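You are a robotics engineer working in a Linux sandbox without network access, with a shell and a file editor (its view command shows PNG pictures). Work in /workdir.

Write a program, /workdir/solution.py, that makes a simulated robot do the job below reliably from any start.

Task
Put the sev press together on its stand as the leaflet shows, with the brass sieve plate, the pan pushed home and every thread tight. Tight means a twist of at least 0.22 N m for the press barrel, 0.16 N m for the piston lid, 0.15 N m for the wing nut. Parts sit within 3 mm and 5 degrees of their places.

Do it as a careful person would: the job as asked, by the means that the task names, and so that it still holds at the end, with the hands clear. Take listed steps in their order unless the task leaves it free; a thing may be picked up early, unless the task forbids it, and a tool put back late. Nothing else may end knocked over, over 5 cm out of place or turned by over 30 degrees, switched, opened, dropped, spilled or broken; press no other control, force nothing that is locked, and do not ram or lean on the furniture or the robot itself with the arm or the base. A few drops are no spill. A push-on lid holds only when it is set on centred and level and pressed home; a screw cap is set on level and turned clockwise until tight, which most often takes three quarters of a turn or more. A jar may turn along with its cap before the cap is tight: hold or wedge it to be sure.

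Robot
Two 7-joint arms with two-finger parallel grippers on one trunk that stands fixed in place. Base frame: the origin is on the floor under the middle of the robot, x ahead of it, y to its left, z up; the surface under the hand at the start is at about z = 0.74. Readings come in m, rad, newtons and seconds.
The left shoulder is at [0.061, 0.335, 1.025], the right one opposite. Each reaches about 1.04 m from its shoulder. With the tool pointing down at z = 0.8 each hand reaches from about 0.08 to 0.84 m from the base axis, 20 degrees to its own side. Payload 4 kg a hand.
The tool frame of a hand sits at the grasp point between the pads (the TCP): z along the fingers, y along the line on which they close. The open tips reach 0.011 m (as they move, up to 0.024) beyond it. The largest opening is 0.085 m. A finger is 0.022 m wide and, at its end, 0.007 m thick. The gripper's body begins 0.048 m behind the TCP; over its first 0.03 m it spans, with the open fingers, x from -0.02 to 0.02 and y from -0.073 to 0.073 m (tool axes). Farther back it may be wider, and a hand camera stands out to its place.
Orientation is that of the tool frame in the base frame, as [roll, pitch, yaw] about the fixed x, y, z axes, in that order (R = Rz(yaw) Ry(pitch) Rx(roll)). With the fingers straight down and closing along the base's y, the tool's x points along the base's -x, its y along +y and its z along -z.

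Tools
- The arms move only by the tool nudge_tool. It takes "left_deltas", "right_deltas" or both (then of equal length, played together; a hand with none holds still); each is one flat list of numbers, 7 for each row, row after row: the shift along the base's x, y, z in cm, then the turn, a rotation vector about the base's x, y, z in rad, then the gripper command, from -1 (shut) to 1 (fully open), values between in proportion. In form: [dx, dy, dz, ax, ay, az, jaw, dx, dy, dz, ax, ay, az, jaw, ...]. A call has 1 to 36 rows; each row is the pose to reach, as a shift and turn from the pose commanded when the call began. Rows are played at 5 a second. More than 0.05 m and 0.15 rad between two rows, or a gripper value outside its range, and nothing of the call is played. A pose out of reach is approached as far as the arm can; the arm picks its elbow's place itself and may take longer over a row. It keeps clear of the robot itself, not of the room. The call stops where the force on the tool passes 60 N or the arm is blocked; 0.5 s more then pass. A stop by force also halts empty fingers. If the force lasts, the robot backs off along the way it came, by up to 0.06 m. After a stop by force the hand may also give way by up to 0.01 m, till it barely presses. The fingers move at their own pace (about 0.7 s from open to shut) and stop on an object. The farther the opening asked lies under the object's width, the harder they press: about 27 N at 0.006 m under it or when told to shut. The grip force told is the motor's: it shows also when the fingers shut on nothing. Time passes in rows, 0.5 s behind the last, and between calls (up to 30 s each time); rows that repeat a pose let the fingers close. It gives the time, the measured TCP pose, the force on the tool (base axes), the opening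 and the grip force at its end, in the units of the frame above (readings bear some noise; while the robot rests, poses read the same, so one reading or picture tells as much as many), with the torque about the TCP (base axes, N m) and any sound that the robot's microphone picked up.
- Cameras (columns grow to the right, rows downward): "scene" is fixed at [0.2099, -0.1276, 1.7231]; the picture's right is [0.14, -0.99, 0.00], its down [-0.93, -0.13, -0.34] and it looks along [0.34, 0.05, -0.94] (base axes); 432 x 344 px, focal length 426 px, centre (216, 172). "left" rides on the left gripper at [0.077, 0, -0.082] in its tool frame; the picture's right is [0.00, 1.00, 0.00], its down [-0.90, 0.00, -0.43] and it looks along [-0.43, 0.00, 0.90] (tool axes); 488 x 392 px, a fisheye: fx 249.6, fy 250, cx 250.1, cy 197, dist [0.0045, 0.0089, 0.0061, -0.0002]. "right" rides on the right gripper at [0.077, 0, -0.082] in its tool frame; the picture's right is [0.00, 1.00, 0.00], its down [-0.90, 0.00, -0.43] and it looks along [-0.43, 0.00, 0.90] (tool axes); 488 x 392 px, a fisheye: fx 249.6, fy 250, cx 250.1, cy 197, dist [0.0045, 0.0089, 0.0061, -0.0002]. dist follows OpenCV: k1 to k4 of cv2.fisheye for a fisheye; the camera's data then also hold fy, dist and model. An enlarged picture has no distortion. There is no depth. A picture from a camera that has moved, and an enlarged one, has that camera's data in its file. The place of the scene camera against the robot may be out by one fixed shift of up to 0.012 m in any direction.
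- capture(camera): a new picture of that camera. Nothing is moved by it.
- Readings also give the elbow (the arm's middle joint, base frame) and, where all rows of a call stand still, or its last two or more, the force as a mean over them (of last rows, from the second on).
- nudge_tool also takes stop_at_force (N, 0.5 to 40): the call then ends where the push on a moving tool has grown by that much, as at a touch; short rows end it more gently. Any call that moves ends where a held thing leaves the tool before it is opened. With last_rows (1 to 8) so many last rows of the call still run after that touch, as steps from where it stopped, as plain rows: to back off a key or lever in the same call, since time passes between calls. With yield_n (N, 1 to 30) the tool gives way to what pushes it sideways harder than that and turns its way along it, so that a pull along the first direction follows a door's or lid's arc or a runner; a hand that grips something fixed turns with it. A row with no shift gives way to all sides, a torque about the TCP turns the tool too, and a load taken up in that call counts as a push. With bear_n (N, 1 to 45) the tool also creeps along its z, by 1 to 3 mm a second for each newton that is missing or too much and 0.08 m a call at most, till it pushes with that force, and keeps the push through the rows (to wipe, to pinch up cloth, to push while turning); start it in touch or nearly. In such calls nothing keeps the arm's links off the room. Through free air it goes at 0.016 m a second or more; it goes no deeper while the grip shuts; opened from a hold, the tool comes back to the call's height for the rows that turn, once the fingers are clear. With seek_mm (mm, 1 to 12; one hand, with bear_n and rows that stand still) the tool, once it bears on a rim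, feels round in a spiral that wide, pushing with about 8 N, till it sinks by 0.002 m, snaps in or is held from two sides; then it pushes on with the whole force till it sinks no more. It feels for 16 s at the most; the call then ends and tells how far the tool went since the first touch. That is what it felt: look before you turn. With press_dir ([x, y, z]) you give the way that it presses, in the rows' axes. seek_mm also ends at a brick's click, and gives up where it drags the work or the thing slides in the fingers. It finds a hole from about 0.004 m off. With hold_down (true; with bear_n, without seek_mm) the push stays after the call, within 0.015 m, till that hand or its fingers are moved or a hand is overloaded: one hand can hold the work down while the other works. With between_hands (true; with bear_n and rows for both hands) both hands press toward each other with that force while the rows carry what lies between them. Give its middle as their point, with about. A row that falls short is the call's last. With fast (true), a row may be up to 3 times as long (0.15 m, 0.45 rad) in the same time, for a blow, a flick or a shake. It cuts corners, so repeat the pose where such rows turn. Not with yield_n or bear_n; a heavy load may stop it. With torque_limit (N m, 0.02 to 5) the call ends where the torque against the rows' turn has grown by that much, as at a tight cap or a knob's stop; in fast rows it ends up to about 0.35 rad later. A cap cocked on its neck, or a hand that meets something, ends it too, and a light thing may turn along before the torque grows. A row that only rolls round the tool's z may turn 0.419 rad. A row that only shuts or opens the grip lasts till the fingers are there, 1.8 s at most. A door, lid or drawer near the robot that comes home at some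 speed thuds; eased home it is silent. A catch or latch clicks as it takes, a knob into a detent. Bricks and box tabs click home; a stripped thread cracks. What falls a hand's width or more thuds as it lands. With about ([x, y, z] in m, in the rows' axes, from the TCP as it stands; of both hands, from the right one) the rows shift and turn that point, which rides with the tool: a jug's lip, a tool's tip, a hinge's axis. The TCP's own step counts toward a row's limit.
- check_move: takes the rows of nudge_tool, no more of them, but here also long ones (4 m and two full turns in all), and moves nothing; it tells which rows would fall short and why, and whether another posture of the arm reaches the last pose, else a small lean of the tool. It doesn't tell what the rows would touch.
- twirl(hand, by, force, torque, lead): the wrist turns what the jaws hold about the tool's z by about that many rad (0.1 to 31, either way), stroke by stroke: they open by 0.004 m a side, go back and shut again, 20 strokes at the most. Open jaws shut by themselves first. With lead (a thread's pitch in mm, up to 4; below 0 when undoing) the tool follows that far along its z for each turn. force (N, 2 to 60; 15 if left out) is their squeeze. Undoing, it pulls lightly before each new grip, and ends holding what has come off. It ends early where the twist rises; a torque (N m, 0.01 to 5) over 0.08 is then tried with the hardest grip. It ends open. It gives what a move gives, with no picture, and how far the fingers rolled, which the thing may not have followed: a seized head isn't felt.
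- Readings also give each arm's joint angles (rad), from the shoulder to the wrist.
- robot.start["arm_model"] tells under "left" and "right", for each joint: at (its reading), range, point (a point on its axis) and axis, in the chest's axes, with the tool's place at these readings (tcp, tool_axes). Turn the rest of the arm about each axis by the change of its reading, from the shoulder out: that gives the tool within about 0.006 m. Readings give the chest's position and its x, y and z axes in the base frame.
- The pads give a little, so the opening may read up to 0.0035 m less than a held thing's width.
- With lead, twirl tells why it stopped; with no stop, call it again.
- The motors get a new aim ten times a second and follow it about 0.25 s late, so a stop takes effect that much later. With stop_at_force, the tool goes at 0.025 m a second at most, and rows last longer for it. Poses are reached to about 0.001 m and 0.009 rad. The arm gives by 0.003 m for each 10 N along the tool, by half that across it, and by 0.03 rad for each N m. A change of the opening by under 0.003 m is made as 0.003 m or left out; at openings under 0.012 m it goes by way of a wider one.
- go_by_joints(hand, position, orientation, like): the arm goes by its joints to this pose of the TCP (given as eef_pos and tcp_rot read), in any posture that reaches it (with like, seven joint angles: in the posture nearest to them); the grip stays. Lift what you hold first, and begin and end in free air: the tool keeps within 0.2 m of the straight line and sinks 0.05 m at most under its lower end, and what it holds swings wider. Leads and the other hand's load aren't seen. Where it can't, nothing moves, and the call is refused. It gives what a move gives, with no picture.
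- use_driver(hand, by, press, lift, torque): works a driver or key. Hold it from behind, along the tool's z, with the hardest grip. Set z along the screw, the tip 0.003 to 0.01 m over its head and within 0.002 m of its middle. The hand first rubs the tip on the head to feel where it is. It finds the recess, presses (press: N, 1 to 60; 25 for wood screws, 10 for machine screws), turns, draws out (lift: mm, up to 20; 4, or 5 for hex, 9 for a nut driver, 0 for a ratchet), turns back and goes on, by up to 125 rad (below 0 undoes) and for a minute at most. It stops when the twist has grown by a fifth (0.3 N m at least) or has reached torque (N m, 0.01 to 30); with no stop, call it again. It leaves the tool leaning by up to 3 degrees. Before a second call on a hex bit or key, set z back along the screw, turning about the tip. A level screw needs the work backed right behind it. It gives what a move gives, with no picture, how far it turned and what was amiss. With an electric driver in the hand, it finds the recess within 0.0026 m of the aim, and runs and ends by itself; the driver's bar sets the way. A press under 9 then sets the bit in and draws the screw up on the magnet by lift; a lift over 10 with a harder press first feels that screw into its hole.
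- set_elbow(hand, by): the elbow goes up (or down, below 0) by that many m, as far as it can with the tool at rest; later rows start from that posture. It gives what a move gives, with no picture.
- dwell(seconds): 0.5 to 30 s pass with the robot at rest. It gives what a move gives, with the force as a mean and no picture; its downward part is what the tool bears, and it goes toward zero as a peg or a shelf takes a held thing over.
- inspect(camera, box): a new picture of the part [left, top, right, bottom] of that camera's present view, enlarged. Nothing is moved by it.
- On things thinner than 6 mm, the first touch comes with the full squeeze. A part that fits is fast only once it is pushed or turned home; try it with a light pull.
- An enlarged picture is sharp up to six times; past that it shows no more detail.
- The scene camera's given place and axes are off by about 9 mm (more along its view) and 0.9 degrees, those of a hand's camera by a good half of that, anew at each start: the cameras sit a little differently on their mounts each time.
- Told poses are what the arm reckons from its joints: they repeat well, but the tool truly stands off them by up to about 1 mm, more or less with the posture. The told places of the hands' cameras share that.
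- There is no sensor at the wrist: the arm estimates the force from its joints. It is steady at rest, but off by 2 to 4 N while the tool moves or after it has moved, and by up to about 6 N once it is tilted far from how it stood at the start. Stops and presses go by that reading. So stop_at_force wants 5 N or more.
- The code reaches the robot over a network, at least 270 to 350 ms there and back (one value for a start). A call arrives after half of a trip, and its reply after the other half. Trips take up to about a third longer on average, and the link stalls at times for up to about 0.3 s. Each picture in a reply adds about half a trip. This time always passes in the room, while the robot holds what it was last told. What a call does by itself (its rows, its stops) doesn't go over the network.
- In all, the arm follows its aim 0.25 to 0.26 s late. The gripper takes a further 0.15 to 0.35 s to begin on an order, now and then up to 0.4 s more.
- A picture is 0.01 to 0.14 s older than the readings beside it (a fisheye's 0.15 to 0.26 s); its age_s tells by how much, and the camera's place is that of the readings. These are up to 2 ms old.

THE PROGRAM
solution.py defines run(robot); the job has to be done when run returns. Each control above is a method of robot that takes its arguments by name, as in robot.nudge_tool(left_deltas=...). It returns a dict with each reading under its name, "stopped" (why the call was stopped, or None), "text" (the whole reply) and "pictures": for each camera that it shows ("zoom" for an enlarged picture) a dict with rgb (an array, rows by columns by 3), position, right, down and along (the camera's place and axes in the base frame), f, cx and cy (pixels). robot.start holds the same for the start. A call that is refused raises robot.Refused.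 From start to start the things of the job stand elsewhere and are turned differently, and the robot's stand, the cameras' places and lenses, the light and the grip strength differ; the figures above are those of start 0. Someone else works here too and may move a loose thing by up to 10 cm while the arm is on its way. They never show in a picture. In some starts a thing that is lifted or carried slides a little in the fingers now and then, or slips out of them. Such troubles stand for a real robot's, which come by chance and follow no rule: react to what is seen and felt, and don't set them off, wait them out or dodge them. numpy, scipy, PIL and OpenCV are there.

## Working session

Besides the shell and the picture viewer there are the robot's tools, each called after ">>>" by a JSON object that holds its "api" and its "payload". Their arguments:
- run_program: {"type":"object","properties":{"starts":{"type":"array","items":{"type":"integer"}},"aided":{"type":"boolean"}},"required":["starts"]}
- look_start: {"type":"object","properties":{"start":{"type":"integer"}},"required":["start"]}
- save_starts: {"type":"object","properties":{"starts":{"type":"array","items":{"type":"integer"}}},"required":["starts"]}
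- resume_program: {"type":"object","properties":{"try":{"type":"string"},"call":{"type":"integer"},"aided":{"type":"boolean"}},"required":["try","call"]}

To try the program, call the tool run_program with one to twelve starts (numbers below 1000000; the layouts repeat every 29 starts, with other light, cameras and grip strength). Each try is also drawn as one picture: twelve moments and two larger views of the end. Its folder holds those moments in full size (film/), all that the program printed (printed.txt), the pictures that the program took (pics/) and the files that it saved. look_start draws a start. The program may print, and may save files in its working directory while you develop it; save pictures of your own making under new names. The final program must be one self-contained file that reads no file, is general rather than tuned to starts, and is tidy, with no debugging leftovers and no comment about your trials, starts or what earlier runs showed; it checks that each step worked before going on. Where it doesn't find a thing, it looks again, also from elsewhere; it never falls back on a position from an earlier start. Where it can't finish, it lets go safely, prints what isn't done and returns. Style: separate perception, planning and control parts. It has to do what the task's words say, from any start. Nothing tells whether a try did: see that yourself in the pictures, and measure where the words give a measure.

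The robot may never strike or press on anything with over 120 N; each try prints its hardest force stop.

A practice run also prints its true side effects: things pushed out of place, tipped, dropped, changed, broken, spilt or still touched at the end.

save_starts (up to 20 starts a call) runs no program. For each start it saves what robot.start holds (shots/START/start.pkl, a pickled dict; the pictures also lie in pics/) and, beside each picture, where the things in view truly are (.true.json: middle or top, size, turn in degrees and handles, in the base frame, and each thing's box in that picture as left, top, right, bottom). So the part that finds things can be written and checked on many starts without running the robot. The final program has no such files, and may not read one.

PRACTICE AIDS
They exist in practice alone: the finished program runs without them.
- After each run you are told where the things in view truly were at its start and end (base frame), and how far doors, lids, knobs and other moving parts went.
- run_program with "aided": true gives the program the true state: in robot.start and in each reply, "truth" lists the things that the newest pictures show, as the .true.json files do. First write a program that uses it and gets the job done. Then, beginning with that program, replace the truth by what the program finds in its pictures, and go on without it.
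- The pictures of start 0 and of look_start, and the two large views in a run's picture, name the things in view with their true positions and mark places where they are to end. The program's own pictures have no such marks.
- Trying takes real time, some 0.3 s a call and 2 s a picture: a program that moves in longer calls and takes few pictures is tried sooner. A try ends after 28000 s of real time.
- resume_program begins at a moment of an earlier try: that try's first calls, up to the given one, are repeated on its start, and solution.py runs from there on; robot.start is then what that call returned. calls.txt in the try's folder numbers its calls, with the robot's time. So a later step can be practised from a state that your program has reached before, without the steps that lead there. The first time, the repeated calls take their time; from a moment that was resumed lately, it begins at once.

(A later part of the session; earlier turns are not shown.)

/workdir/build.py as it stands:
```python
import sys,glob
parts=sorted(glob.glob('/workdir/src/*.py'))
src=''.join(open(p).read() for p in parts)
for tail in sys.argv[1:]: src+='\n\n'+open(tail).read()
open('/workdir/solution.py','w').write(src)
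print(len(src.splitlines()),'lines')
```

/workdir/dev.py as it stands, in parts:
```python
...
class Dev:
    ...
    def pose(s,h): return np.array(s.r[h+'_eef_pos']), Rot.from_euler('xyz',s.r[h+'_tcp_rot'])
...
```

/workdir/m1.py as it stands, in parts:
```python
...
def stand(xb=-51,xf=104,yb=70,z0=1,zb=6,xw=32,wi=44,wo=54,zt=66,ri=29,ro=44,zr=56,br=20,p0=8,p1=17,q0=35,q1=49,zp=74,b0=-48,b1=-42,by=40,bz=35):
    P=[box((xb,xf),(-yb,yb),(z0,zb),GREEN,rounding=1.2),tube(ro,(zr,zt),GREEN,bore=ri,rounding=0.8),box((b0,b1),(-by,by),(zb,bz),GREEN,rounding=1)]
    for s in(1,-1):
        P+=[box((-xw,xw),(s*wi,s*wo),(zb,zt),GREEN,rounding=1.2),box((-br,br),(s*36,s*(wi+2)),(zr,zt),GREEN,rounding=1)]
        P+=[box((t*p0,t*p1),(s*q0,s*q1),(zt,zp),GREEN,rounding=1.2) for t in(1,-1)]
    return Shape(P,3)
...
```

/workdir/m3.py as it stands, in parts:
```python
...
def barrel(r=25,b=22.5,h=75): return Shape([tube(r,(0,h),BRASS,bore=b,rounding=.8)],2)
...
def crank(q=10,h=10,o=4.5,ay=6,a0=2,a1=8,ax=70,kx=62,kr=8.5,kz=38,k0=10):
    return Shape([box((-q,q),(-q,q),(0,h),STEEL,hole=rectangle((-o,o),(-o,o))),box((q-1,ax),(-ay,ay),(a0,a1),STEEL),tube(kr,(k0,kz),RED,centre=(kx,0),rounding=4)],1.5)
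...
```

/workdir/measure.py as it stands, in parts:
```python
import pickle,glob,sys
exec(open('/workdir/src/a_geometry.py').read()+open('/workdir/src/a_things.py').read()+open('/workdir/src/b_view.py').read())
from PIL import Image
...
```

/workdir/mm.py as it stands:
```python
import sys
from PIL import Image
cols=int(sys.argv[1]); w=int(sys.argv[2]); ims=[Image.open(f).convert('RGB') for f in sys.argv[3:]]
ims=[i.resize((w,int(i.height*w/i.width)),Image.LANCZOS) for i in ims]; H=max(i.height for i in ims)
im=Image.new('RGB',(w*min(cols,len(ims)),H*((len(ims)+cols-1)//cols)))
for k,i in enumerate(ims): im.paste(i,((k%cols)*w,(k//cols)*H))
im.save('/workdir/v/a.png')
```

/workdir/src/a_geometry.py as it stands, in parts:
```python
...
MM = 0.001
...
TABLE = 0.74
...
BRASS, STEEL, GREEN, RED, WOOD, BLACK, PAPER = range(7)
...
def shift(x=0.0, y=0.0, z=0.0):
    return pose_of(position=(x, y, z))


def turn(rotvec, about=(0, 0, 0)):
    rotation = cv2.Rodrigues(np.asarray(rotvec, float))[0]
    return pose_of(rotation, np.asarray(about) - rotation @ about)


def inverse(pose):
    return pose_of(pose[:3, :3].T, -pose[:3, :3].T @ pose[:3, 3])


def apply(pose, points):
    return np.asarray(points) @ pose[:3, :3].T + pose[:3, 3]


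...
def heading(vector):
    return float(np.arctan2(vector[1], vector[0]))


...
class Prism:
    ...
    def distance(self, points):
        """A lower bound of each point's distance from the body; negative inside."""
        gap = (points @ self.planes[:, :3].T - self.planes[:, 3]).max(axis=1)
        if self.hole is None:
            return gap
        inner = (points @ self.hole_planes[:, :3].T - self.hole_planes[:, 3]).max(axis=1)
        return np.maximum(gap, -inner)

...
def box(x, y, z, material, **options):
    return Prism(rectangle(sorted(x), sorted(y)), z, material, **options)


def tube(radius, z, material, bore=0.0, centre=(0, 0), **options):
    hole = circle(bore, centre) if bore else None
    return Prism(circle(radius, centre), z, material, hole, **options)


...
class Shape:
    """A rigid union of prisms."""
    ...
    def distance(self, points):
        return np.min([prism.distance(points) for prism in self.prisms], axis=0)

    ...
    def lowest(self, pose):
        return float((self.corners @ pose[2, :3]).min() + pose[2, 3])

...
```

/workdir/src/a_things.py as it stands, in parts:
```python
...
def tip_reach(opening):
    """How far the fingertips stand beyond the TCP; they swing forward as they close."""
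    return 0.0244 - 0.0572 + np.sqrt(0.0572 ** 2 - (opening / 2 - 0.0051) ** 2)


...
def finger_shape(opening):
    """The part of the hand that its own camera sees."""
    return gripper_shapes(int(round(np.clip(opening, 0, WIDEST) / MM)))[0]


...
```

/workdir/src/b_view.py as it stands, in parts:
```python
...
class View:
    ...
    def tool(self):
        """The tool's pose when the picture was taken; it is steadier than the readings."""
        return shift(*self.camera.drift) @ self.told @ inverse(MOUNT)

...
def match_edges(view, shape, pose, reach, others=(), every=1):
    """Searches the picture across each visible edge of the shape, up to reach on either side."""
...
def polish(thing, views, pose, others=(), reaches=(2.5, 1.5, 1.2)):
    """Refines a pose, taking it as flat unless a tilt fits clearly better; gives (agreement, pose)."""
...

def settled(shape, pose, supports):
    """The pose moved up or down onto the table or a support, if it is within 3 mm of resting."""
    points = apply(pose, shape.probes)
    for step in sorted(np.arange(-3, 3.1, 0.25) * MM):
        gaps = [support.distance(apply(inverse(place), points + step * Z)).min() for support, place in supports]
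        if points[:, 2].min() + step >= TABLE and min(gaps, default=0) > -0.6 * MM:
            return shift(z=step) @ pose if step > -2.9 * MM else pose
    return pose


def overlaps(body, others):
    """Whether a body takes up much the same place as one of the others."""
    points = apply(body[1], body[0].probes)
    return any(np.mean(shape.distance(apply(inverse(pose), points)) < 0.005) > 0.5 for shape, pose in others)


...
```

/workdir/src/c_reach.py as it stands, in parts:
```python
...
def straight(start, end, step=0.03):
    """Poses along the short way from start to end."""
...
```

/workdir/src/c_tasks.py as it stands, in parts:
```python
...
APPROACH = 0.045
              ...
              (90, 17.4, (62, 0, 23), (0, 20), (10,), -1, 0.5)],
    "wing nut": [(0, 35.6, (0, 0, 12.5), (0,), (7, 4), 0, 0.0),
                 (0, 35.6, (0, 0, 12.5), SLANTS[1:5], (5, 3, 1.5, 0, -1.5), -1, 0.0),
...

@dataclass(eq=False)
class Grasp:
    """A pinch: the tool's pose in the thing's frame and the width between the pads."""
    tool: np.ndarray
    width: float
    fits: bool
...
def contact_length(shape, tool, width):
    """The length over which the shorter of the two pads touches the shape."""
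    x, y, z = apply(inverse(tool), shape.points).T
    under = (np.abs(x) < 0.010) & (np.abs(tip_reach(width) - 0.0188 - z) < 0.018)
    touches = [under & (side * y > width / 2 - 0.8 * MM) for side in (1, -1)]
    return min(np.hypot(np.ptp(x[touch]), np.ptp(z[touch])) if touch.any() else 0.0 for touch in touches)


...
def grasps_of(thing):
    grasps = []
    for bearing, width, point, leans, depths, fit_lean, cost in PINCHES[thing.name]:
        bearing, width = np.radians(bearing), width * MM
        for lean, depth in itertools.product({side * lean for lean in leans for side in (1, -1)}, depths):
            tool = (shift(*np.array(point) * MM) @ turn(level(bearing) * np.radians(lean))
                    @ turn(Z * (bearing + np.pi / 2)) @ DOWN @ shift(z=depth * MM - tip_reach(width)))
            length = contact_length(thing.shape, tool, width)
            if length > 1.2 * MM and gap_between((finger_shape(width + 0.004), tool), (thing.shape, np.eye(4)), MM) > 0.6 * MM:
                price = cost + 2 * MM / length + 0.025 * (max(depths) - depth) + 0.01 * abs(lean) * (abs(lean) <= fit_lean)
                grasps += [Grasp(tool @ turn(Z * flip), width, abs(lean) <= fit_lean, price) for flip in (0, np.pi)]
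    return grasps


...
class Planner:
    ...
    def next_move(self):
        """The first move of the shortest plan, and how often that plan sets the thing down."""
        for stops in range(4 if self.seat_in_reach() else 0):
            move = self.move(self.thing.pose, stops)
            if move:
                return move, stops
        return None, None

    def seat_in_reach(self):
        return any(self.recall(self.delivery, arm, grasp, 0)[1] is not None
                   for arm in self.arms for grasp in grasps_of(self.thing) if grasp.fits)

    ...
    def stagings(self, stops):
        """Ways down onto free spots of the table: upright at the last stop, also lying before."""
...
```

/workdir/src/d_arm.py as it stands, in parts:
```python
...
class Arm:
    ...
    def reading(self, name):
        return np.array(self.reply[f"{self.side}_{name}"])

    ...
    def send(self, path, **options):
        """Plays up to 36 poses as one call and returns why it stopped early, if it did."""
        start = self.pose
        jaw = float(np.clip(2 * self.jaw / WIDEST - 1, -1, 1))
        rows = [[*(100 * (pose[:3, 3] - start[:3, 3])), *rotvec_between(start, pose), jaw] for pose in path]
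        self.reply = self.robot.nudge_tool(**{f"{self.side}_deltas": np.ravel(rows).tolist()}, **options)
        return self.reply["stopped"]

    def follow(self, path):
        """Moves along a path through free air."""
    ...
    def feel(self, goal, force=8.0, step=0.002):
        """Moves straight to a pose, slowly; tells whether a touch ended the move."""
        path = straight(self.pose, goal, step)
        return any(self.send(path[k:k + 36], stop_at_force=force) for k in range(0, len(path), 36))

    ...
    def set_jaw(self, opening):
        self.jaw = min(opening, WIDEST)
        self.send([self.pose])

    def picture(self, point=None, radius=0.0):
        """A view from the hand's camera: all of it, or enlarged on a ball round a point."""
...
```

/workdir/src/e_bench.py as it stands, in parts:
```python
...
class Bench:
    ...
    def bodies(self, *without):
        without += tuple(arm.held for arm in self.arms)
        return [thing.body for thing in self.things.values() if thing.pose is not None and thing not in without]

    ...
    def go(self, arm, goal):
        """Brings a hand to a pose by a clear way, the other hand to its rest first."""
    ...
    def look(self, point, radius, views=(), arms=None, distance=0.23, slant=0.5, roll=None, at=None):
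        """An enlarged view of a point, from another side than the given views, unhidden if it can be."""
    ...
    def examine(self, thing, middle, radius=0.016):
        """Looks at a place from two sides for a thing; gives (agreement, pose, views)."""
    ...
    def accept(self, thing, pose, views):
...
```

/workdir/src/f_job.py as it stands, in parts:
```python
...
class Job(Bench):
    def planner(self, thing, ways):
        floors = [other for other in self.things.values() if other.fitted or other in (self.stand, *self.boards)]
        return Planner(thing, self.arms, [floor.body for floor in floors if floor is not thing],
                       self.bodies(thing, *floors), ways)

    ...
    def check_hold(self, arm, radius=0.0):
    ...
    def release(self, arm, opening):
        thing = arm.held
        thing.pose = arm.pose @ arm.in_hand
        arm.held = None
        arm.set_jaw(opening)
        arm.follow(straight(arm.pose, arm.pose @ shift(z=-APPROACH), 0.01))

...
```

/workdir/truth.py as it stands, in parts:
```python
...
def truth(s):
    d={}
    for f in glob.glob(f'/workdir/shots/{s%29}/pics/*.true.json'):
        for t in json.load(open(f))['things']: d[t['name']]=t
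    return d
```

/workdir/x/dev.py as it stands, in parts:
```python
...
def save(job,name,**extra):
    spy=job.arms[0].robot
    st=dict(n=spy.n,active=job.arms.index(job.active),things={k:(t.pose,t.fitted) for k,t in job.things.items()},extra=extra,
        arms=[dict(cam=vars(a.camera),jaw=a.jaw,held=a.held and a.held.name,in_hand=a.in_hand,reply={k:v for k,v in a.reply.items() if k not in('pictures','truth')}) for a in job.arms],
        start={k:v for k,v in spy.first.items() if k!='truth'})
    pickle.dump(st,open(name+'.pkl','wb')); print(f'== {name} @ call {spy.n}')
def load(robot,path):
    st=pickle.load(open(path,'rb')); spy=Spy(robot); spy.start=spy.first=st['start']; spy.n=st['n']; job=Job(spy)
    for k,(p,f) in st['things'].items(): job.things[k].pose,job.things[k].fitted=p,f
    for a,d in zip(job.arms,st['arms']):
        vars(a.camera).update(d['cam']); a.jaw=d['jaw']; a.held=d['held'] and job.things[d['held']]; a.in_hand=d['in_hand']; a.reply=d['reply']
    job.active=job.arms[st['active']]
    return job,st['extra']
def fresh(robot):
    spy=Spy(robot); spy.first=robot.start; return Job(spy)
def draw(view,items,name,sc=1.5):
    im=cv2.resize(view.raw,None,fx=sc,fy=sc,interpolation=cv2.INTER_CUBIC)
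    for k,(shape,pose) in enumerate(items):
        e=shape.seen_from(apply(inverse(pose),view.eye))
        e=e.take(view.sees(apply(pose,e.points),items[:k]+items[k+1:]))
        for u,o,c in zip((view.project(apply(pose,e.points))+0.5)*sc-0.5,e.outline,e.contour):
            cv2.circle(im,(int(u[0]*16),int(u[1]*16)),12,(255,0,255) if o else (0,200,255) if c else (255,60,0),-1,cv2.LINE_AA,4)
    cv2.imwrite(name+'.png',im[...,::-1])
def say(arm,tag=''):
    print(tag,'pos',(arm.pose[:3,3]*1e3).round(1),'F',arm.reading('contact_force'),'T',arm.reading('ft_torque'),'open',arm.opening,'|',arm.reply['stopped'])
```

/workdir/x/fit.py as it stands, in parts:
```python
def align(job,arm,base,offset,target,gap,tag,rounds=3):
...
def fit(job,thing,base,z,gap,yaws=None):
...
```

```bash
cd /workdir; cat > x/e7.py <<'E'
def twirls(arm,name,torques,by=6.28,lead=2,force=20):
    spy=arm.robot
    for tq in torques:
        arm.reply=spy.twirl(hand=arm.side,by=by,force=force,torque=tq,lead=lead)
        extra=[ (k,v) for k,v in arm.reply.items() if not k.startswith(('left_','right_','chest')) and k not in('text','truth','pictures','stopped','clock')]
        spy.capture(camera=arm.side); t=spy.truth[name]; print('tq',tq,extra,t['centre'],t['yaw'],t['tilt'],'barrel',spy.truth['press barrel']['yaw'],'lid',spy.truth['piston lid']['yaw']); say(arm)
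def run(robot):
    job,ex=load(robot,'/workdir/runs/018_start0/lidtight.pkl'); arm=job.active; spy=arm.robot
    T=job.things; barrel=T['barrel']; lid=T['lid']; cup=T['cup']; crank=T['crank']; nut=T['wing nut']
    arm.held=None; arm.follow(straight(arm.pose,arm.pose@shift(z=-.075),.01)); lid.fitted=True; lid.pose=barrel.pose@shift(z=.0575)
    vs=[]
    for k in range(2): vs.append(job.look(lid.centre,0.055,vs,at=lid,slant=.6,distance=.2))
    a,p=polish(lid,vs,lid.pose,job.bodies(lid)); print('lid',a,(inverse(job.stand.pose)@p)[:3,2:].T); lid.pose=p
    draw(vs[0],[lid.body],'lid')
    vs=[]
    for k in range(2): vs.append(job.look(apply(lid.pose,[0,0,.063]),0.02,vs,at=lid,slant=.5,distance=.16))
    sq=Shape([box((-3.9,3.9),(-3.9,3.9),(58,67.4),STEEL,rounding=.2)],1.0)
    def sc(y):
        tot=0
        for v in vs:
            m=match_edges(v,sq,lid.pose@turn(Z*y),.0008,[(Shape([tube(2.6,(67.4,79.5),STEEL)]),lid.pose)])
            tot+=(m.strength*np.exp(-.5*(m.offsets/.0004)**2)).max(1).mean()
        return tot
    ys=np.radians(np.arange(0,90,5)); s=np.array([sc(y) for y in ys]); print(s.round(2))
    lid.pose=lid.pose@turn(Z*ys[s.argmax()]); print('yaw',np.degrees(heading(lid.pose[:,0])))
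    for k in range(2): draw(vs[k],[lid.body],f'sq{k}')
    save(job,'lidseen')
    arm,move=fit(job,crank,lid,.058,.03,np.arange(4)*np.pi/2)
    print(arm.feel(shift(z=-0.033)@arm.pose,6,.001)); say(arm,'crank'); print((arm.pose@arm.in_hand)[:3,3]-move.way[-1][:3,3])
    job.release(arm,.04); crank.fitted=True
    save(job,'crankon')
    a,p,vs=job.examine(nut,nut.centre,0.02); print('nut',a); job.accept(nut,p,vs)
    arm,move=fit(job,nut,lid,.069,.02,np.arange(12)*np.pi/6)
    save(job,'nuthover')
    print(arm.feel(shift(z=-0.021)@arm.pose,5,.0007)); say(arm,'nut'); print((arm.pose@arm.in_hand)[:3,3]-move.way[-1][:3,3])
    save(job,'nutdown')
    twirls(arm,'wing nut',(0.22,)*4,lead=1.5)
    save(job,'nuttight')
E
python build.py x/dev.py x/fit.py x/e7.py
```

```text
1647 lines
```

>>> {"api": "resume_program", "payload": {"try": "018_start0", "call": 289, "aided": true}}

```text
start 0: the program crashed; ended at 1009 s after 1 calls; force stops 0; side effects: press lid is still touched; picture: runs/019_start0/film.png
truly, at the start (base frame, m): press stand middle [0.583, -0.035, 0.777], turned -85.0 degrees; catch pan middle [0.666, 0.234, 0.771], turned -95.0 degrees; lugged cup middle [0.514, 0.175, 0.762], turned -169.0 degrees; brass sieve plate middle [0.603, 0.124, 0.759], turned -95.0 degrees; crank middle [0.507, -0.415, 0.759], turned -22.0 degrees; press barrel middle [0.593, -0.174, 0.775], turned 136.0 degrees; piston lid middle [0.672, -0.327, 0.779], turned -161.0 degrees; wing nut middle [0.605, -0.317, 0.757], turned -98.0 degrees; barrel board middle [0.602, -0.274, 0.748], turned -87.0 degrees; cup and plate board middle [0.619, 0.183, 0.749], turned -95.0 degrees; steel slot plate middle [0.678, 0.118, 0.759], turned -95.0 degrees
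truly, at the end (base frame, m): press stand middle [0.583, -0.035, 0.777], turned -85.0 degrees; catch pan middle [0.6, -0.032, 0.769], turned -85.0 degrees; lugged cup middle [0.612, -0.033, 0.853], turned -84.0 degrees; crank middle [0.507, -0.415, 0.759], turned -22.0 degrees; press barrel middle [0.611, -0.033, 0.889], turned -90.0 degrees; piston lid middle [0.61, -0.033, 0.949], turned -142.0 degrees; wing nut middle [0.605, -0.315, 0.757], turned -98.0 degrees; steel slot plate middle [0.678, 0.118, 0.759], turned -95.0 degrees; press leaflet middle [0.873, -0.041, 0.873], turned -92.0 degrees; cup and plate board middle [0.619, 0.183, 0.749], turned -95.0 degrees; barrel board middle [0.602, -0.274, 0.748], turned -87.0 degrees
Traceback (most recent call last):
  File "solution.py", line 1619, in run
    arm.held=None; arm.follow(straight(arm.pose,arm.pose@shift(z=-.075),.01)); lid.fitted=True; lid.pose=barrel.pose@shift(z=.0575)
                   ~~~~~~~~~~^^^^^^^^^^^^^^^^^^^^^^^^^^^^^^^^^^^^^^^^^^^^^^^^
  File "solution.py", line 1277, in follow
    raise Trouble(f"the {self.side} arm fell short")
<run_path>.Trouble: the right arm fell short
```

```bash
cd /workdir; sed -i 's/    arm.held=None; arm.follow(straight(arm.pose,arm.pose@shift(z=-.075),.01));/    arm.held=None; arm.jaw=.075; p0=arm.pose; arm.send(straight(arm.pose,arm.pose@shift(z=-.075),.01)); print((inverse(p0)@arm.pose)[:3,3],rotvec_between(p0,arm.pose));/' x/e7.py; python build.py x/dev.py x/fit.py x/e7.py
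```

```text
1647 lines
```

>>> {"api": "resume_program", "payload": {"try": "018_start0", "call": 289, "aided": true}}

```text
start 0: the program crashed; ended at 1043 s after 16 calls; force stops 0; side effects: none; picture: runs/020_start0/film.png
truly, at the start (base frame, m): press stand middle [0.583, -0.035, 0.777], turned -85.0 degrees; catch pan middle [0.666, 0.234, 0.771], turned -95.0 degrees; lugged cup middle [0.514, 0.175, 0.762], turned -169.0 degrees; brass sieve plate middle [0.603, 0.124, 0.759], turned -95.0 degrees; crank middle [0.507, -0.415, 0.759], turned -22.0 degrees; press barrel middle [0.593, -0.174, 0.775], turned 136.0 degrees; piston lid middle [0.672, -0.327, 0.779], turned -161.0 degrees; wing nut middle [0.605, -0.317, 0.757], turned -98.0 degrees; barrel board middle [0.602, -0.274, 0.748], turned -87.0 degrees; cup and plate board middle [0.619, 0.183, 0.749], turned -95.0 degrees; steel slot plate middle [0.678, 0.118, 0.759], turned -95.0 degrees
truly, at the end (base frame, m): press stand middle [0.583, -0.035, 0.777], turned -85.0 degrees; catch pan middle [0.6, -0.032, 0.769], turned -85.0 degrees; lugged cup middle [0.61, -0.033, 0.808], turned -84.0 degrees; crank middle [0.505, -0.416, 0.759], turned -23.0 degrees; press barrel middle [0.61, -0.033, 0.844], turned -89.0 degrees; piston lid middle [0.61, -0.033, 0.904], turned -141.0 degrees; wing nut middle [0.605, -0.315, 0.757], turned -98.0 degrees; barrel board middle [0.602, -0.274, 0.748], turned -87.0 degrees; cup and plate board middle [0.619, 0.183, 0.749], turned -95.0 degrees
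[-0.0001 -0.0005 -0.0765] [ 0.002 -0.011  0.056]
lid 0.4528294982913603 [[0.0006 0.0009 1.    ]
 [0.0004 0.0008 0.1237]]
[0.46 0.56 0.61 0.65 0.61 0.5  0.4  0.33 0.27 0.25 0.27 0.29 0.32 0.33 0.31 0.32 0.35 0.41]
yaw 129.70777658127173
== lidseen @ call 299
crank hover 0.54 [ 0.3 -0.3 -0.6]
opening 0.0202 0.019600000000000003 [-0.3 -0.1  1.2]
Traceback (most recent call last):
  File "solution.py", line 1637, in run
    arm,move=fit(job,crank,lid,.058,.03,np.arange(4)*np.pi/2)
             ~~~^^^^^^^^^^^^^^^^^^^^^^^^^^^^^^^^^^^^^^^^^^^^^
  File "solution.py", line 1604, in fit
    move=job.fetch(thing,ways); arm=move.arm
  File "solution.py", line 1533, in fetch
    self.pick(thing, move)
    ~~~~~~~~~^^^^^^^^^^^^^
  File "solution.py", line 1498, in pick
    arm.follow(straight(arm.pose, shift(z=0.03) @ arm.pose, 0.006))
    ~~~~~~~~~~^^^^^^^^^^^^^^^^^^^^^^^^^^^^^^^^^^^^^^^^^^^^^^^^^^^^^
  File "solution.py", line 1274, in follow
    raise Trouble(f"the {self.side} arm was stopped: {stopped}")
<run_path>.Trouble: the right arm was stopped: stopped in row 6 (right hand): the held thing left the tool; the commanded pose is now the measured one
```

```bash
cd /workdir; cat > x/e8.py <<'E'
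def run(robot):
    job,ex=load(robot,'/workdir/runs/018_start0/lidtight.pkl'); arm=job.active; spy=arm.robot
    def log(tag):
        spy.capture(camera=arm.side); t=spy.truth; print(tag,'hand',round(np.degrees(heading(arm.pose[:,0])),1),'Tz',arm.reading('ft_torque')[2],'lid',t['piston lid']['yaw'],'barrel',t['press barrel']['yaw'],'cup',t['lugged cup']['yaw'],arm.reply['stopped'] or '')
    log('0')
    for k in range(2): arm.reply=spy.dwell(seconds=3); log('dwell')
    arm.set_jaw(0); log('shut')
    for d in [.03]*6+[-.03]*14:
        arm.send([arm.pose@turn(Z*d)]); log(d)
E
python build.py x/dev.py x/fit.py x/e8.py
```

```text
1618 lines
```

>>> {"api": "resume_program", "payload": {"try": "018_start0", "call": 289, "aided": true}}

```text
start 0: the program ran to its end; ended at 1051 s after 47 calls; force stops 0; side effects: press lid is still touched; picture: runs/021_start0/film.png
truly, at the start (base frame, m): press stand middle [0.583, -0.035, 0.777], turned -85.0 degrees; catch pan middle [0.666, 0.234, 0.771], turned -95.0 degrees; lugged cup middle [0.514, 0.175, 0.762], turned -169.0 degrees; brass sieve plate middle [0.603, 0.124, 0.759], turned -95.0 degrees; crank middle [0.507, -0.415, 0.759], turned -22.0 degrees; press barrel middle [0.593, -0.174, 0.775], turned 136.0 degrees; piston lid middle [0.672, -0.327, 0.779], turned -161.0 degrees; wing nut middle [0.605, -0.317, 0.757], turned -98.0 degrees; barrel board middle [0.602, -0.274, 0.748], turned -87.0 degrees; cup and plate board middle [0.619, 0.183, 0.749], turned -95.0 degrees; steel slot plate middle [0.678, 0.118, 0.759], turned -95.0 degrees
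truly, at the end (base frame, m): press stand middle [0.583, -0.035, 0.777], turned -85.0 degrees; catch pan middle [0.6, -0.032, 0.769], turned -85.0 degrees; lugged cup middle [0.61, -0.033, 0.808], turned -84.0 degrees; crank middle [0.507, -0.415, 0.759], turned -22.0 degrees; press barrel middle [0.61, -0.033, 0.844], turned -89.0 degrees; piston lid middle [0.61, -0.033, 0.904], turned -121.0 degrees; wing nut middle [0.605, -0.315, 0.757], turned -98.0 degrees; steel slot plate middle [0.678, 0.118, 0.759], turned -95.0 degrees; cup and plate board middle [0.619, 0.183, 0.749], turned -95.0 degrees; press leaflet middle [0.873, -0.041, 0.873], turned -92.0 degrees; barrel board middle [0.602, -0.274, 0.748], turned -87.0 degrees
0 hand 19.8 Tz -0.13 lid -141.0 barrel -89.0 cup -84.0 the twist at the wrist rose to the torque asked for
dwell hand 23.0 Tz -0.01 lid -141.0 barrel -89.0 cup -84.0 
dwell hand 23.0 Tz -0.02 lid -141.0 barrel -89.0 cup -84.0 
shut hand 23.0 Tz 0.0 lid -141.0 barrel -89.0 cup -84.0 
0.03 hand 21.4 Tz 0.0 lid -143.0 barrel -91.0 cup -85.0 
0.03 hand 20.9 Tz 0.5 lid -143.0 barrel -91.0 cup -85.0 
0.03 hand 19.7 Tz 0.89 lid -144.0 barrel -91.0 cup -86.0 
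0.03 hand 17.8 Tz 0.73 lid -144.0 barrel -91.0 cup -86.0 
0.03 hand 16.1 Tz 0.62 lid -144.0 barrel -91.0 cup -86.0 
0.03 hand 14.3 Tz 0.49 lid -144.0 barrel -92.0 cup -86.0 
-0.03 hand 14.3 Tz -0.16 lid -144.0 barrel -92.0 cup -85.0 
-0.03 hand 15.9 Tz -0.33 lid -142.0 barrel -90.0 cup -84.0 
-0.03 hand 17.4 Tz -0.44 lid -141.0 barrel -90.0 cup -84.0 
-0.03 hand 19.0 Tz -0.4 lid -139.0 barrel -90.0 cup -84.0 
-0.03 hand 20.9 Tz -0.41 lid -137.0 barrel -90.0 cup -84.0 
-0.03 hand 22.4 Tz -0.37 lid -136.0 barrel -90.0 cup -84.0 
-0.03 hand 24.4 Tz -0.32 lid -134.0 barrel -90.0 cup -84.0 
-0.03 hand 26.0 Tz -0.35 lid -132.0 barrel -90.0 cup -84.0 
-0.03 hand 27.8 Tz -0.29 lid -130.0 barrel -90.0 cup -84.0 
-0.03 hand 29.5 Tz -0.24 lid -129.0 barrel -90.0 cup -84.0 
-0.03 hand 31.3 Tz -0.22 lid -127.0 barrel -89.0 cup -84.0 
-0.03 hand 33.1 Tz -0.19 lid -125.0 barrel -89.0 cup -84.0 
-0.03 hand 35.0 Tz -0.19 lid -123.0 barrel -89.0 cup -84.0 
-0.03 hand 36.8 Tz -0.27 lid -121.0 barrel -89.0 cup -84.0
```

```bash
cd /workdir; python - <<'E'
p='x/dev.py'; s=open(p).read()
s=s.replace("    job.active=job.arms[st['active']]\n","    job.active=job.arms[st['active']]\n    r=spy.dwell(seconds=.5)\n    for a in job.arms: a.reply=r\n")
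open(p,'w').write(s)
s=open('x/e7.py').read()
a=s.index("    arm.held=None;"); b=s.index("    arm,move=fit(job,crank")
s=s[:a]+'''    for k in range(3):
        try: arm,move=fit(job,crank,lid,.058,.03,np.arange(4)*np.pi/2); break
        except Trouble as e:
            print(e); arm=job.active; print(arm.reply['text'][-300:]); draw(arm.picture(),[],f'slip{k}'); arm.held=None; arm.set_jaw(.05); arm.follow(straight(arm.pose,shift(z=.04)@arm.pose))
            a,p,vs=job.examine(crank,crank.centre,0.02); print('crank',a); job.accept(crank,p,vs)
'''+s[s.index("    print(arm.feel(shift(z=-0.033)"):]
s=s.replace('018_start0/lidtight','020_start0/lidseen')
open('x/e7.py','w').write(s)
E
python build.py x/dev.py x/fit.py x/e7.py
```

```text
1635 lines
```

>>> {"api": "resume_program", "payload": {"try": "020_start0", "call": 299, "aided": true}}

```text
start 0: the program crashed; ended at 1074 s after 20 calls; force stops 0; side effects: none; picture: runs/022_start0/film.png
truly, at the start (base frame, m): press stand middle [0.583, -0.035, 0.777], turned -85.0 degrees; catch pan middle [0.666, 0.234, 0.771], turned -95.0 degrees; lugged cup middle [0.514, 0.175, 0.762], turned -169.0 degrees; brass sieve plate middle [0.603, 0.124, 0.759], turned -95.0 degrees; crank middle [0.507, -0.415, 0.759], turned -22.0 degrees; press barrel middle [0.593, -0.174, 0.775], turned 136.0 degrees; piston lid middle [0.672, -0.327, 0.779], turned -161.0 degrees; wing nut middle [0.605, -0.317, 0.757], turned -98.0 degrees; barrel board middle [0.602, -0.274, 0.748], turned -87.0 degrees; cup and plate board middle [0.619, 0.183, 0.749], turned -95.0 degrees; steel slot plate middle [0.678, 0.118, 0.759], turned -95.0 degrees
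truly, at the end (base frame, m): press stand middle [0.583, -0.035, 0.777], turned -85.0 degrees; catch pan middle [0.6, -0.032, 0.769], turned -85.0 degrees; lugged cup middle [0.61, -0.033, 0.808], turned -84.0 degrees; crank middle [0.635, -0.013, 0.939], turned 39.0 degrees; press barrel middle [0.61, -0.033, 0.844], turned -89.0 degrees; piston lid middle [0.61, -0.033, 0.904], turned -141.0 degrees; wing nut middle [0.605, -0.315, 0.757], turned -98.0 degrees; barrel board middle [0.602, -0.274, 0.748], turned -87.0 degrees; cup and plate board middle [0.619, 0.183, 0.749], turned -95.0 degrees
crank hover 0.53 [ 0.5 -0.4 -0.6]
opening 0.0202 0.019600000000000003 [-0.3  0.7  2.5]
crank_ 0 a 0.54 0.43 inhand d [ 0.59 -0.57  0.14] [0.  0.1 0.2] base d [-0.1   0.11 -0.06] err [-0.02 -0.54  0.34] [-0.28  0.07  0.01]
crank_ 1 a 0.55 0.42 inhand d [ 0.57 -0.53  0.18] [-0.1  0.1  0.2] base d [ 0.31  0.2  -0.14] err [0.   0.78 0.6 ] [0.36 0.2  0.02]
crank_ 2 a 0.55 0.43 inhand d [ 0.52 -0.56  0.18] [-0.   0.   0.2] base d [-0.12  0.23 -0.06] err [ 0.02 -0.22 -0.32] [-0.14  0.02  0.04]
False
crank pos [609.5 -33.7 951. ] F [0.2 0.7 4.7] T [-0.06  0.12 -0.06] open 0.0202 | None
[0.     0.     0.0002]
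== crankon @ call 315
nut 0.5869893243159994
Traceback (most recent call last):
  File "solution.py", line 1630, in run
    arm,move=fit(job,nut,lid,.069,.02,np.arange(12)*np.pi/6)
             ~~~^^^^^^^^^^^^^^^^^^^^^^^^^^^^^^^^^^^^^^^^^^^^
  File "solution.py", line 1606, in fit
    move=job.fetch(thing,ways); arm=move.arm
  File "solution.py", line 1532, in fetch
    raise Trouble(f"the {thing.name} cannot be taken")
<run_path>.Trouble: the wing nut cannot be taken
```

```bash
cd /workdir; cat > off.py <<'E'
from lib import *
exec(open('/workdir/x/dev.py').read())
class Dummy:
    def __init__(s,st): s.start=st['start']; s.r=dict(st['arms'][0]['reply']); s.r.update({k:v for k,v in st['arms'][1]['reply'].items() if k.startswith('right')})
    def dwell(s,**k): return s.r
def offline(path): return load(Dummy(pickle.load(open(path,'rb'))),path)[0]
E
python - <<'E'
from off import *
job=offline('runs/022_start0/crankon.pkl'); T=job.things; nut=T['wing nut']; lid=T['lid']
seat=lid.pose@shift(z=.069); ways=[[shift(z=.02)@p,p] for p in [seat@turn(Z*y) for y in np.arange(12)*np.pi/6]]
P=job.planner(nut,ways); print(P.seat_in_reach(), nut.shape.lowest(nut.pose), P.next_move()[1], len(P.stagings(1)))
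for dz in (-.001,-.0005,0,.0005):
    p0=nut.pose; nut.pose=shift(z=dz)@p0; print(dz,job.planner(nut,ways).next_move()[1]); nut.pose=p0
print(nut.shape.lowest(settled(nut.shape,nut.pose,[b.body for b in job.boards])))
E
```

```text
True 0.7492061763486165 1 108
-0.001 2
-0.0005 1
0 1
0.0005 1
0.7494561763486165
```

```bash
cd /workdir; python - <<'E'
p='src/b_view.py'; s=open(p).read()
a=s.index('def settled('); b=s.index('def overlaps(')
s=s[:a]+'''def settled(shape, pose, supports):
    """The pose moved up or down onto the table or a support, if it is within 3 mm of resting."""
    points = apply(pose, shape.probes)
    ground = np.full(len(points), TABLE)
    for support, place in supports:
        local = apply(inverse(place), points)
        for prism in support.prisms:
            over = prism.distance(local * [1, 1, 0] + (prism.z[1] - 2 * MM) * Z) < -1.5 * MM
            ground[over] = np.maximum(ground[over], place[2, 3] + prism.z[1])
    gap = (points[:, 2] - ground).min()
    return shift(z=-gap) @ pose if abs(gap) < 0.003 else pose


'''+s[b:]
open(p,'w').write(s)
s=open('x/e7.py').read()
a=s.index("    for k in range(3):"); b=s.index("    a,p,vs=job.examine(nut")
s=s[:a]+s[b:]
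s=s.replace('020_start0/lidseen','022_start0/crankon').replace("job.accept(nut,p,vs)","job.accept(nut,p,vs); print(nut.pose); save(job,'nutseen')")
s=s.replace("(0.22,)*4,lead=1.5)","(0.22,)*5,lead=1.5)")
open('x/e7.py','w').write(s)
E
python build.py x/dev.py x/fit.py x/e7.py
```

```text
1630 lines
```

>>> {"api": "resume_program", "payload": {"try": "022_start0", "call": 315, "aided": true}}

```text
start 0: the program crashed; ended at 1094 s after 11 calls; force stops 0; side effects: none; picture: runs/023_start0/film.png
truly, at the start (base frame, m): press stand middle [0.583, -0.035, 0.777], turned -85.0 degrees; catch pan middle [0.666, 0.234, 0.771], turned -95.0 degrees; lugged cup middle [0.514, 0.175, 0.762], turned -169.0 degrees; brass sieve plate middle [0.603, 0.124, 0.759], turned -95.0 degrees; crank middle [0.507, -0.415, 0.759], turned -22.0 degrees; press barrel middle [0.593, -0.174, 0.775], turned 136.0 degrees; piston lid middle [0.672, -0.327, 0.779], turned -161.0 degrees; wing nut middle [0.605, -0.317, 0.757], turned -98.0 degrees; barrel board middle [0.602, -0.274, 0.748], turned -87.0 degrees; cup and plate board middle [0.619, 0.183, 0.749], turned -95.0 degrees; steel slot plate middle [0.678, 0.118, 0.759], turned -95.0 degrees
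truly, at the end (base frame, m): press stand middle [0.583, -0.035, 0.777], turned -85.0 degrees; catch pan middle [0.6, -0.032, 0.769], turned -85.0 degrees; lugged cup middle [0.61, -0.033, 0.808], turned -84.0 degrees; crank middle [0.635, -0.013, 0.939], turned 39.0 degrees; press barrel middle [0.61, -0.033, 0.844], turned -89.0 degrees; piston lid middle [0.61, -0.033, 0.904], turned -141.0 degrees; wing nut middle [0.604, -0.327, 0.757], turned -34.0 degrees; barrel board middle [0.602, -0.274, 0.748], turned -87.0 degrees; press leaflet middle [0.873, -0.041, 0.873], turned -92.0 degrees; cup and plate board middle [0.619, 0.183, 0.749], turned -95.0 degrees; steel slot plate middle [0.678, 0.118, 0.759], turned -95.0 degrees
nut 0.5940174829487643
[[-0.1312  0.0414 -0.9905  0.6159]
 [-0.9473  0.2894  0.1376 -0.3164]
 [ 0.2924  0.9563  0.0013  0.7576]
 [ 0.      0.      0.      1.    ]]
== nutseen @ call 320
wing nut hover 0.57 [ 0.  -0.6 -0.6]
opening 0.0155 0.0356 [-1.7 -1.1  4.1]
Traceback (most recent call last):
  File "solution.py", line 1625, in run
    arm,move=fit(job,nut,lid,.069,.02,np.arange(12)*np.pi/6)
             ~~~^^^^^^^^^^^^^^^^^^^^^^^^^^^^^^^^^^^^^^^^^^^^
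  File "solution.py", line 1609, in fit
    move=job.fetch(thing,ways); arm=move.arm
  File "solution.py", line 1536, in fetch
    self.pick(thing, move)
    ~~~~~~~~~^^^^^^^^^^^^^
  File "solution.py", line 1501, in pick
    arm.follow(straight(arm.pose, shift(z=0.03) @ arm.pose, 0.006))
    ~~~~~~~~~~^^^^^^^^^^^^^^^^^^^^^^^^^^^^^^^^^^^^^^^^^^^^^^^^^^^^^
  File "solution.py", line 1277, in follow
    raise Trouble(f"the {self.side} arm was stopped: {stopped}")
<run_path>.Trouble: the right arm was stopped: stopped in row 3 (right hand): the held thing left the tool; the commanded pose is now the measured one
```

```bash
cd /workdir; python - <<'E'
from off import *
import json
job=offline('runs/023_start0/nutseen.pkl'); T=job.things; nut=T['wing nut']; lid=T['lid']
seat=lid.pose@shift(z=.069); ways=[[shift(z=.02)@p,p] for p in [seat@turn(Z*y) for y in np.arange(12)*np.pi/6]]
m,st=job.planner(nut,ways).next_move(); tool=m.source@m.grasp.tool
print(st,m.cost,m.grasp.width,m.opening,'tool z',tool[:3,2],'y',tool[:3,1],'tip low',finger_shape(m.grasp.width).lowest(tool)-.75,'len',contact_length(nut.shape,m.grasp.tool,m.grasp.width))
print(inverse(tool)@m.source, tip_reach(m.grasp.width))
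E
cd runs/023_start0; ls pics; python ../../mm.py 3 400 $(ls pics/*zoom.png | tail -1) film/11*
```

```text
2 1.784277858148107 0.0356 0.0576 tool z [-0.0414 -0.2894 -0.9563] y [-0.1312 -0.9473  0.2924] tip low 0.0004271758606739784 len 0.011795652331176312
[[-0.      0.     -1.      0.0125]
 [ 1.      0.     -0.     -0.    ]
 [-0.     -1.     -0.      0.023 ]
 [ 0.      0.      0.      1.    ]] 0.022972304955058122
383_zoom.json
383_zoom.png
385_zoom.json
385_zoom.png
389_zoom.json
389_zoom.png
```

View /workdir/v/a.png

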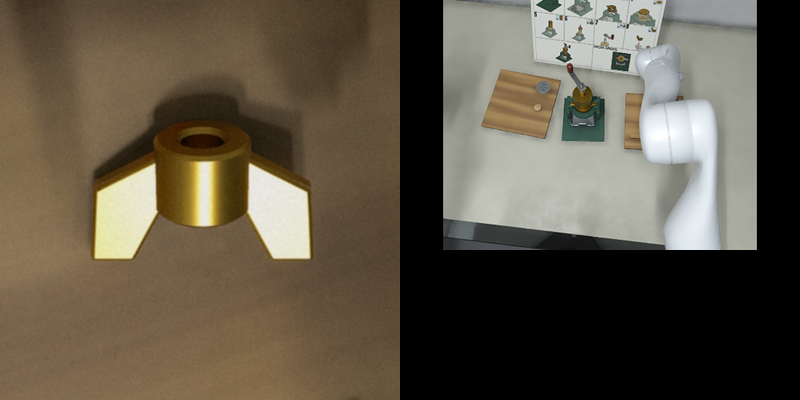

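```bash
cd /workdir; python - <<'E'
p='src/c_tasks.py'; s=open(p).read()
a=s.index('    "wing nut": ['); b=s.index('}\n\n\n@dataclass(eq=False)\nclass Grasp')
s=s[:a]+'''    "wing nut": [(0, 35.6, (0, 0, 13), (0, 15), (8, 5), 15, 0.0),
                 (0, 35.6, (0, 0, 14), (60, 75, 90, 105, 120), (5.5, 4, 2.5), 105, 0.0),
                 (0, 35.6, (0, 0, 14), (135, 150, 180), (5, 3), -1, 0.0),
                 *[(side * roll, 35.3, (0, 0, 14), (75, 90, 105), (8, 7, 6), 105, 0.2)
                   for side in (1, -1) for roll in (10, 18)]],
'''+s[b:]
s=s.replace('''    """The length over which the shorter of the two pads touches the shape."""
    x, y, z = apply(inverse(tool), shape.points).T
    under = (np.abs(x) < 0.010) & (np.abs(tip_reach(width) - 0.0188 - z) < 0.018)
''','''    """The length over which the shorter of the two pads touches the shape, were it a little off."""
    x, y, z = apply(inverse(tool), shape.points).T
    under = (np.abs(x) < 0.010) & (np.abs(tip_reach(width) - 0.0195 - z) < 0.018)
''')
s=s.replace("+ 0.01 * abs(lean) * (abs(lean) <= fit_lean)","+ 0.01 * abs(lean) * (abs(lean) <= fit_lean <= 30)")
open(p,'w').write(s)
E
cat > x/e9.py <<'E'
def run(robot):
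    job,ex=load(robot,'/workdir/runs/023_start0/nutseen.pkl'); arm=job.active; spy=arm.robot
    T=job.things; lid=T['lid']; nut=T['wing nut']
    seat=lid.pose@shift(z=.072); ways=[[shift(z=.016)@p,p] for p in [seat@turn(Z*y) for y in np.arange(24)*np.pi/12]]
    move,stops=job.planner(nut,ways).next_move(); arm=move.arm; tool=move.source@move.grasp.tool
    print(stops,move.cost,arm.side,'tool z',tool[:3,2],(move.way[-1]@move.grasp.tool)[:3,2],'tip',finger_shape(move.grasp.width).lowest(tool)-.75,finger_shape(move.opening).lowest(tool)-.75)
    job.go(arm,tool@shift(z=-APPROACH)); arm.set_jaw(move.opening)
    arm.feel(tool); print('touch',arm.feel(tool@shift(z=.007),5,.0006),(inverse(tool)@arm.pose)[:3,3]); say(arm)
    arm.send([arm.pose@shift(z=-(finger_shape(move.opening).lowest(tool)-.75))]); print((inverse(tool)@arm.pose)[:3,3])
    arm.set_jaw(0); say(arm,'shut'); arm.held,arm.in_hand=nut,inverse(move.grasp.tool)
    arm.follow(straight(arm.pose, shift(z=0.03) @ arm.pose, 0.006))
    v=job.check_hold(arm); draw(v,[(nut.shape,v.tool@arm.in_hand)],'held')
    job.go(arm,move.way[0]@inverse(arm.in_hand))
    align(job,arm,lid,.072*Z,move.way[-1],.016,'nut_',2)
    save(job,'nuthover')
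    def where(tag):
        say(arm,tag); print('in lid',apply(inverse(lid.pose),(arm.pose@arm.in_hand)[:3,3])); spy.capture(camera=arm.side); print(spy.truth['wing nut'])
    where('hover')
    print(arm.feel(shift(z=-0.018)@arm.pose,5,.0007)); where('down')
    save(job,'nutdown')
E
python build.py x/dev.py x/fit.py x/e9.py
```

```text
1634 lines
```

>>> {"api": "resume_program", "payload": {"try": "023_start0", "call": 320, "aided": true}}

```text
start 0: the program crashed; ended at 1099 s after 10 calls; force stops 0; side effects: none; picture: runs/024_start0/film.png
truly, at the start (base frame, m): press stand middle [0.583, -0.035, 0.777], turned -85.0 degrees; catch pan middle [0.666, 0.234, 0.771], turned -95.0 degrees; lugged cup middle [0.514, 0.175, 0.762], turned -169.0 degrees; brass sieve plate middle [0.603, 0.124, 0.759], turned -95.0 degrees; crank middle [0.507, -0.415, 0.759], turned -22.0 degrees; press barrel middle [0.593, -0.174, 0.775], turned 136.0 degrees; piston lid middle [0.672, -0.327, 0.779], turned -161.0 degrees; wing nut middle [0.605, -0.317, 0.757], turned -98.0 degrees; barrel board middle [0.602, -0.274, 0.748], turned -87.0 degrees; cup and plate board middle [0.619, 0.183, 0.749], turned -95.0 degrees; steel slot plate middle [0.678, 0.118, 0.759], turned -95.0 degrees
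truly, at the end (base frame, m): 
0 1.6279435522557248 right tool z [ 0.0011  0.0175 -0.9998] [ 0.3954  0.9185 -0.0002] tip 0.001151380856643347 0.00460387940616247
touch True [0.0005 0.0001 0.0048]
 pos [ 602.5 -314.9  769.8] F [-0.1  0.7  1.9] T [-0.03 -0.14 -0.08] open 0.0572 | stopped in row 11 (right hand): the force on the tool changed by as much as was asked; the commanded pose now lies on the row's line, as far along as the tool got
[0.0005 0.0001 0.0005]
shut pos [ 605.4 -312.7  781.2] F [0.  2.7 9.8] T [ 0.02 -0.19 -0.07] open 0.014 | None
wing nut in hand 0.57 [-1.4 -0.  -1.6] [-0.  -2.5  0.1]
Traceback (most recent call last):
  File "solution.py", line 1627, in run
    job.go(arm,move.way[0]@inverse(arm.in_hand))
    ~~~~~~^^^^^^^^^^^^^^^^^^^^^^^^^^^^^^^^^^^^^^
  File "solution.py", line 1359, in go
    arm.follow(path)
    ~~~~~~~~~~^^^^^^
  File "solution.py", line 1277, in follow
    raise Trouble(f"the {self.side} arm was stopped: {stopped}")
<run_path>.Trouble: the right arm was stopped: stopped in row 15 (right hand): the held thing left the tool; the commanded pose is now the measured one
```

```bash
cd /workdir/runs/024_start0; ls pics; python ../../mm.py 3 480 held.png $(ls pics/*zoom.png | tail -1)
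```

```text
387_zoom.json
387_zoom.png
396_zoom.json
396_zoom.png
```

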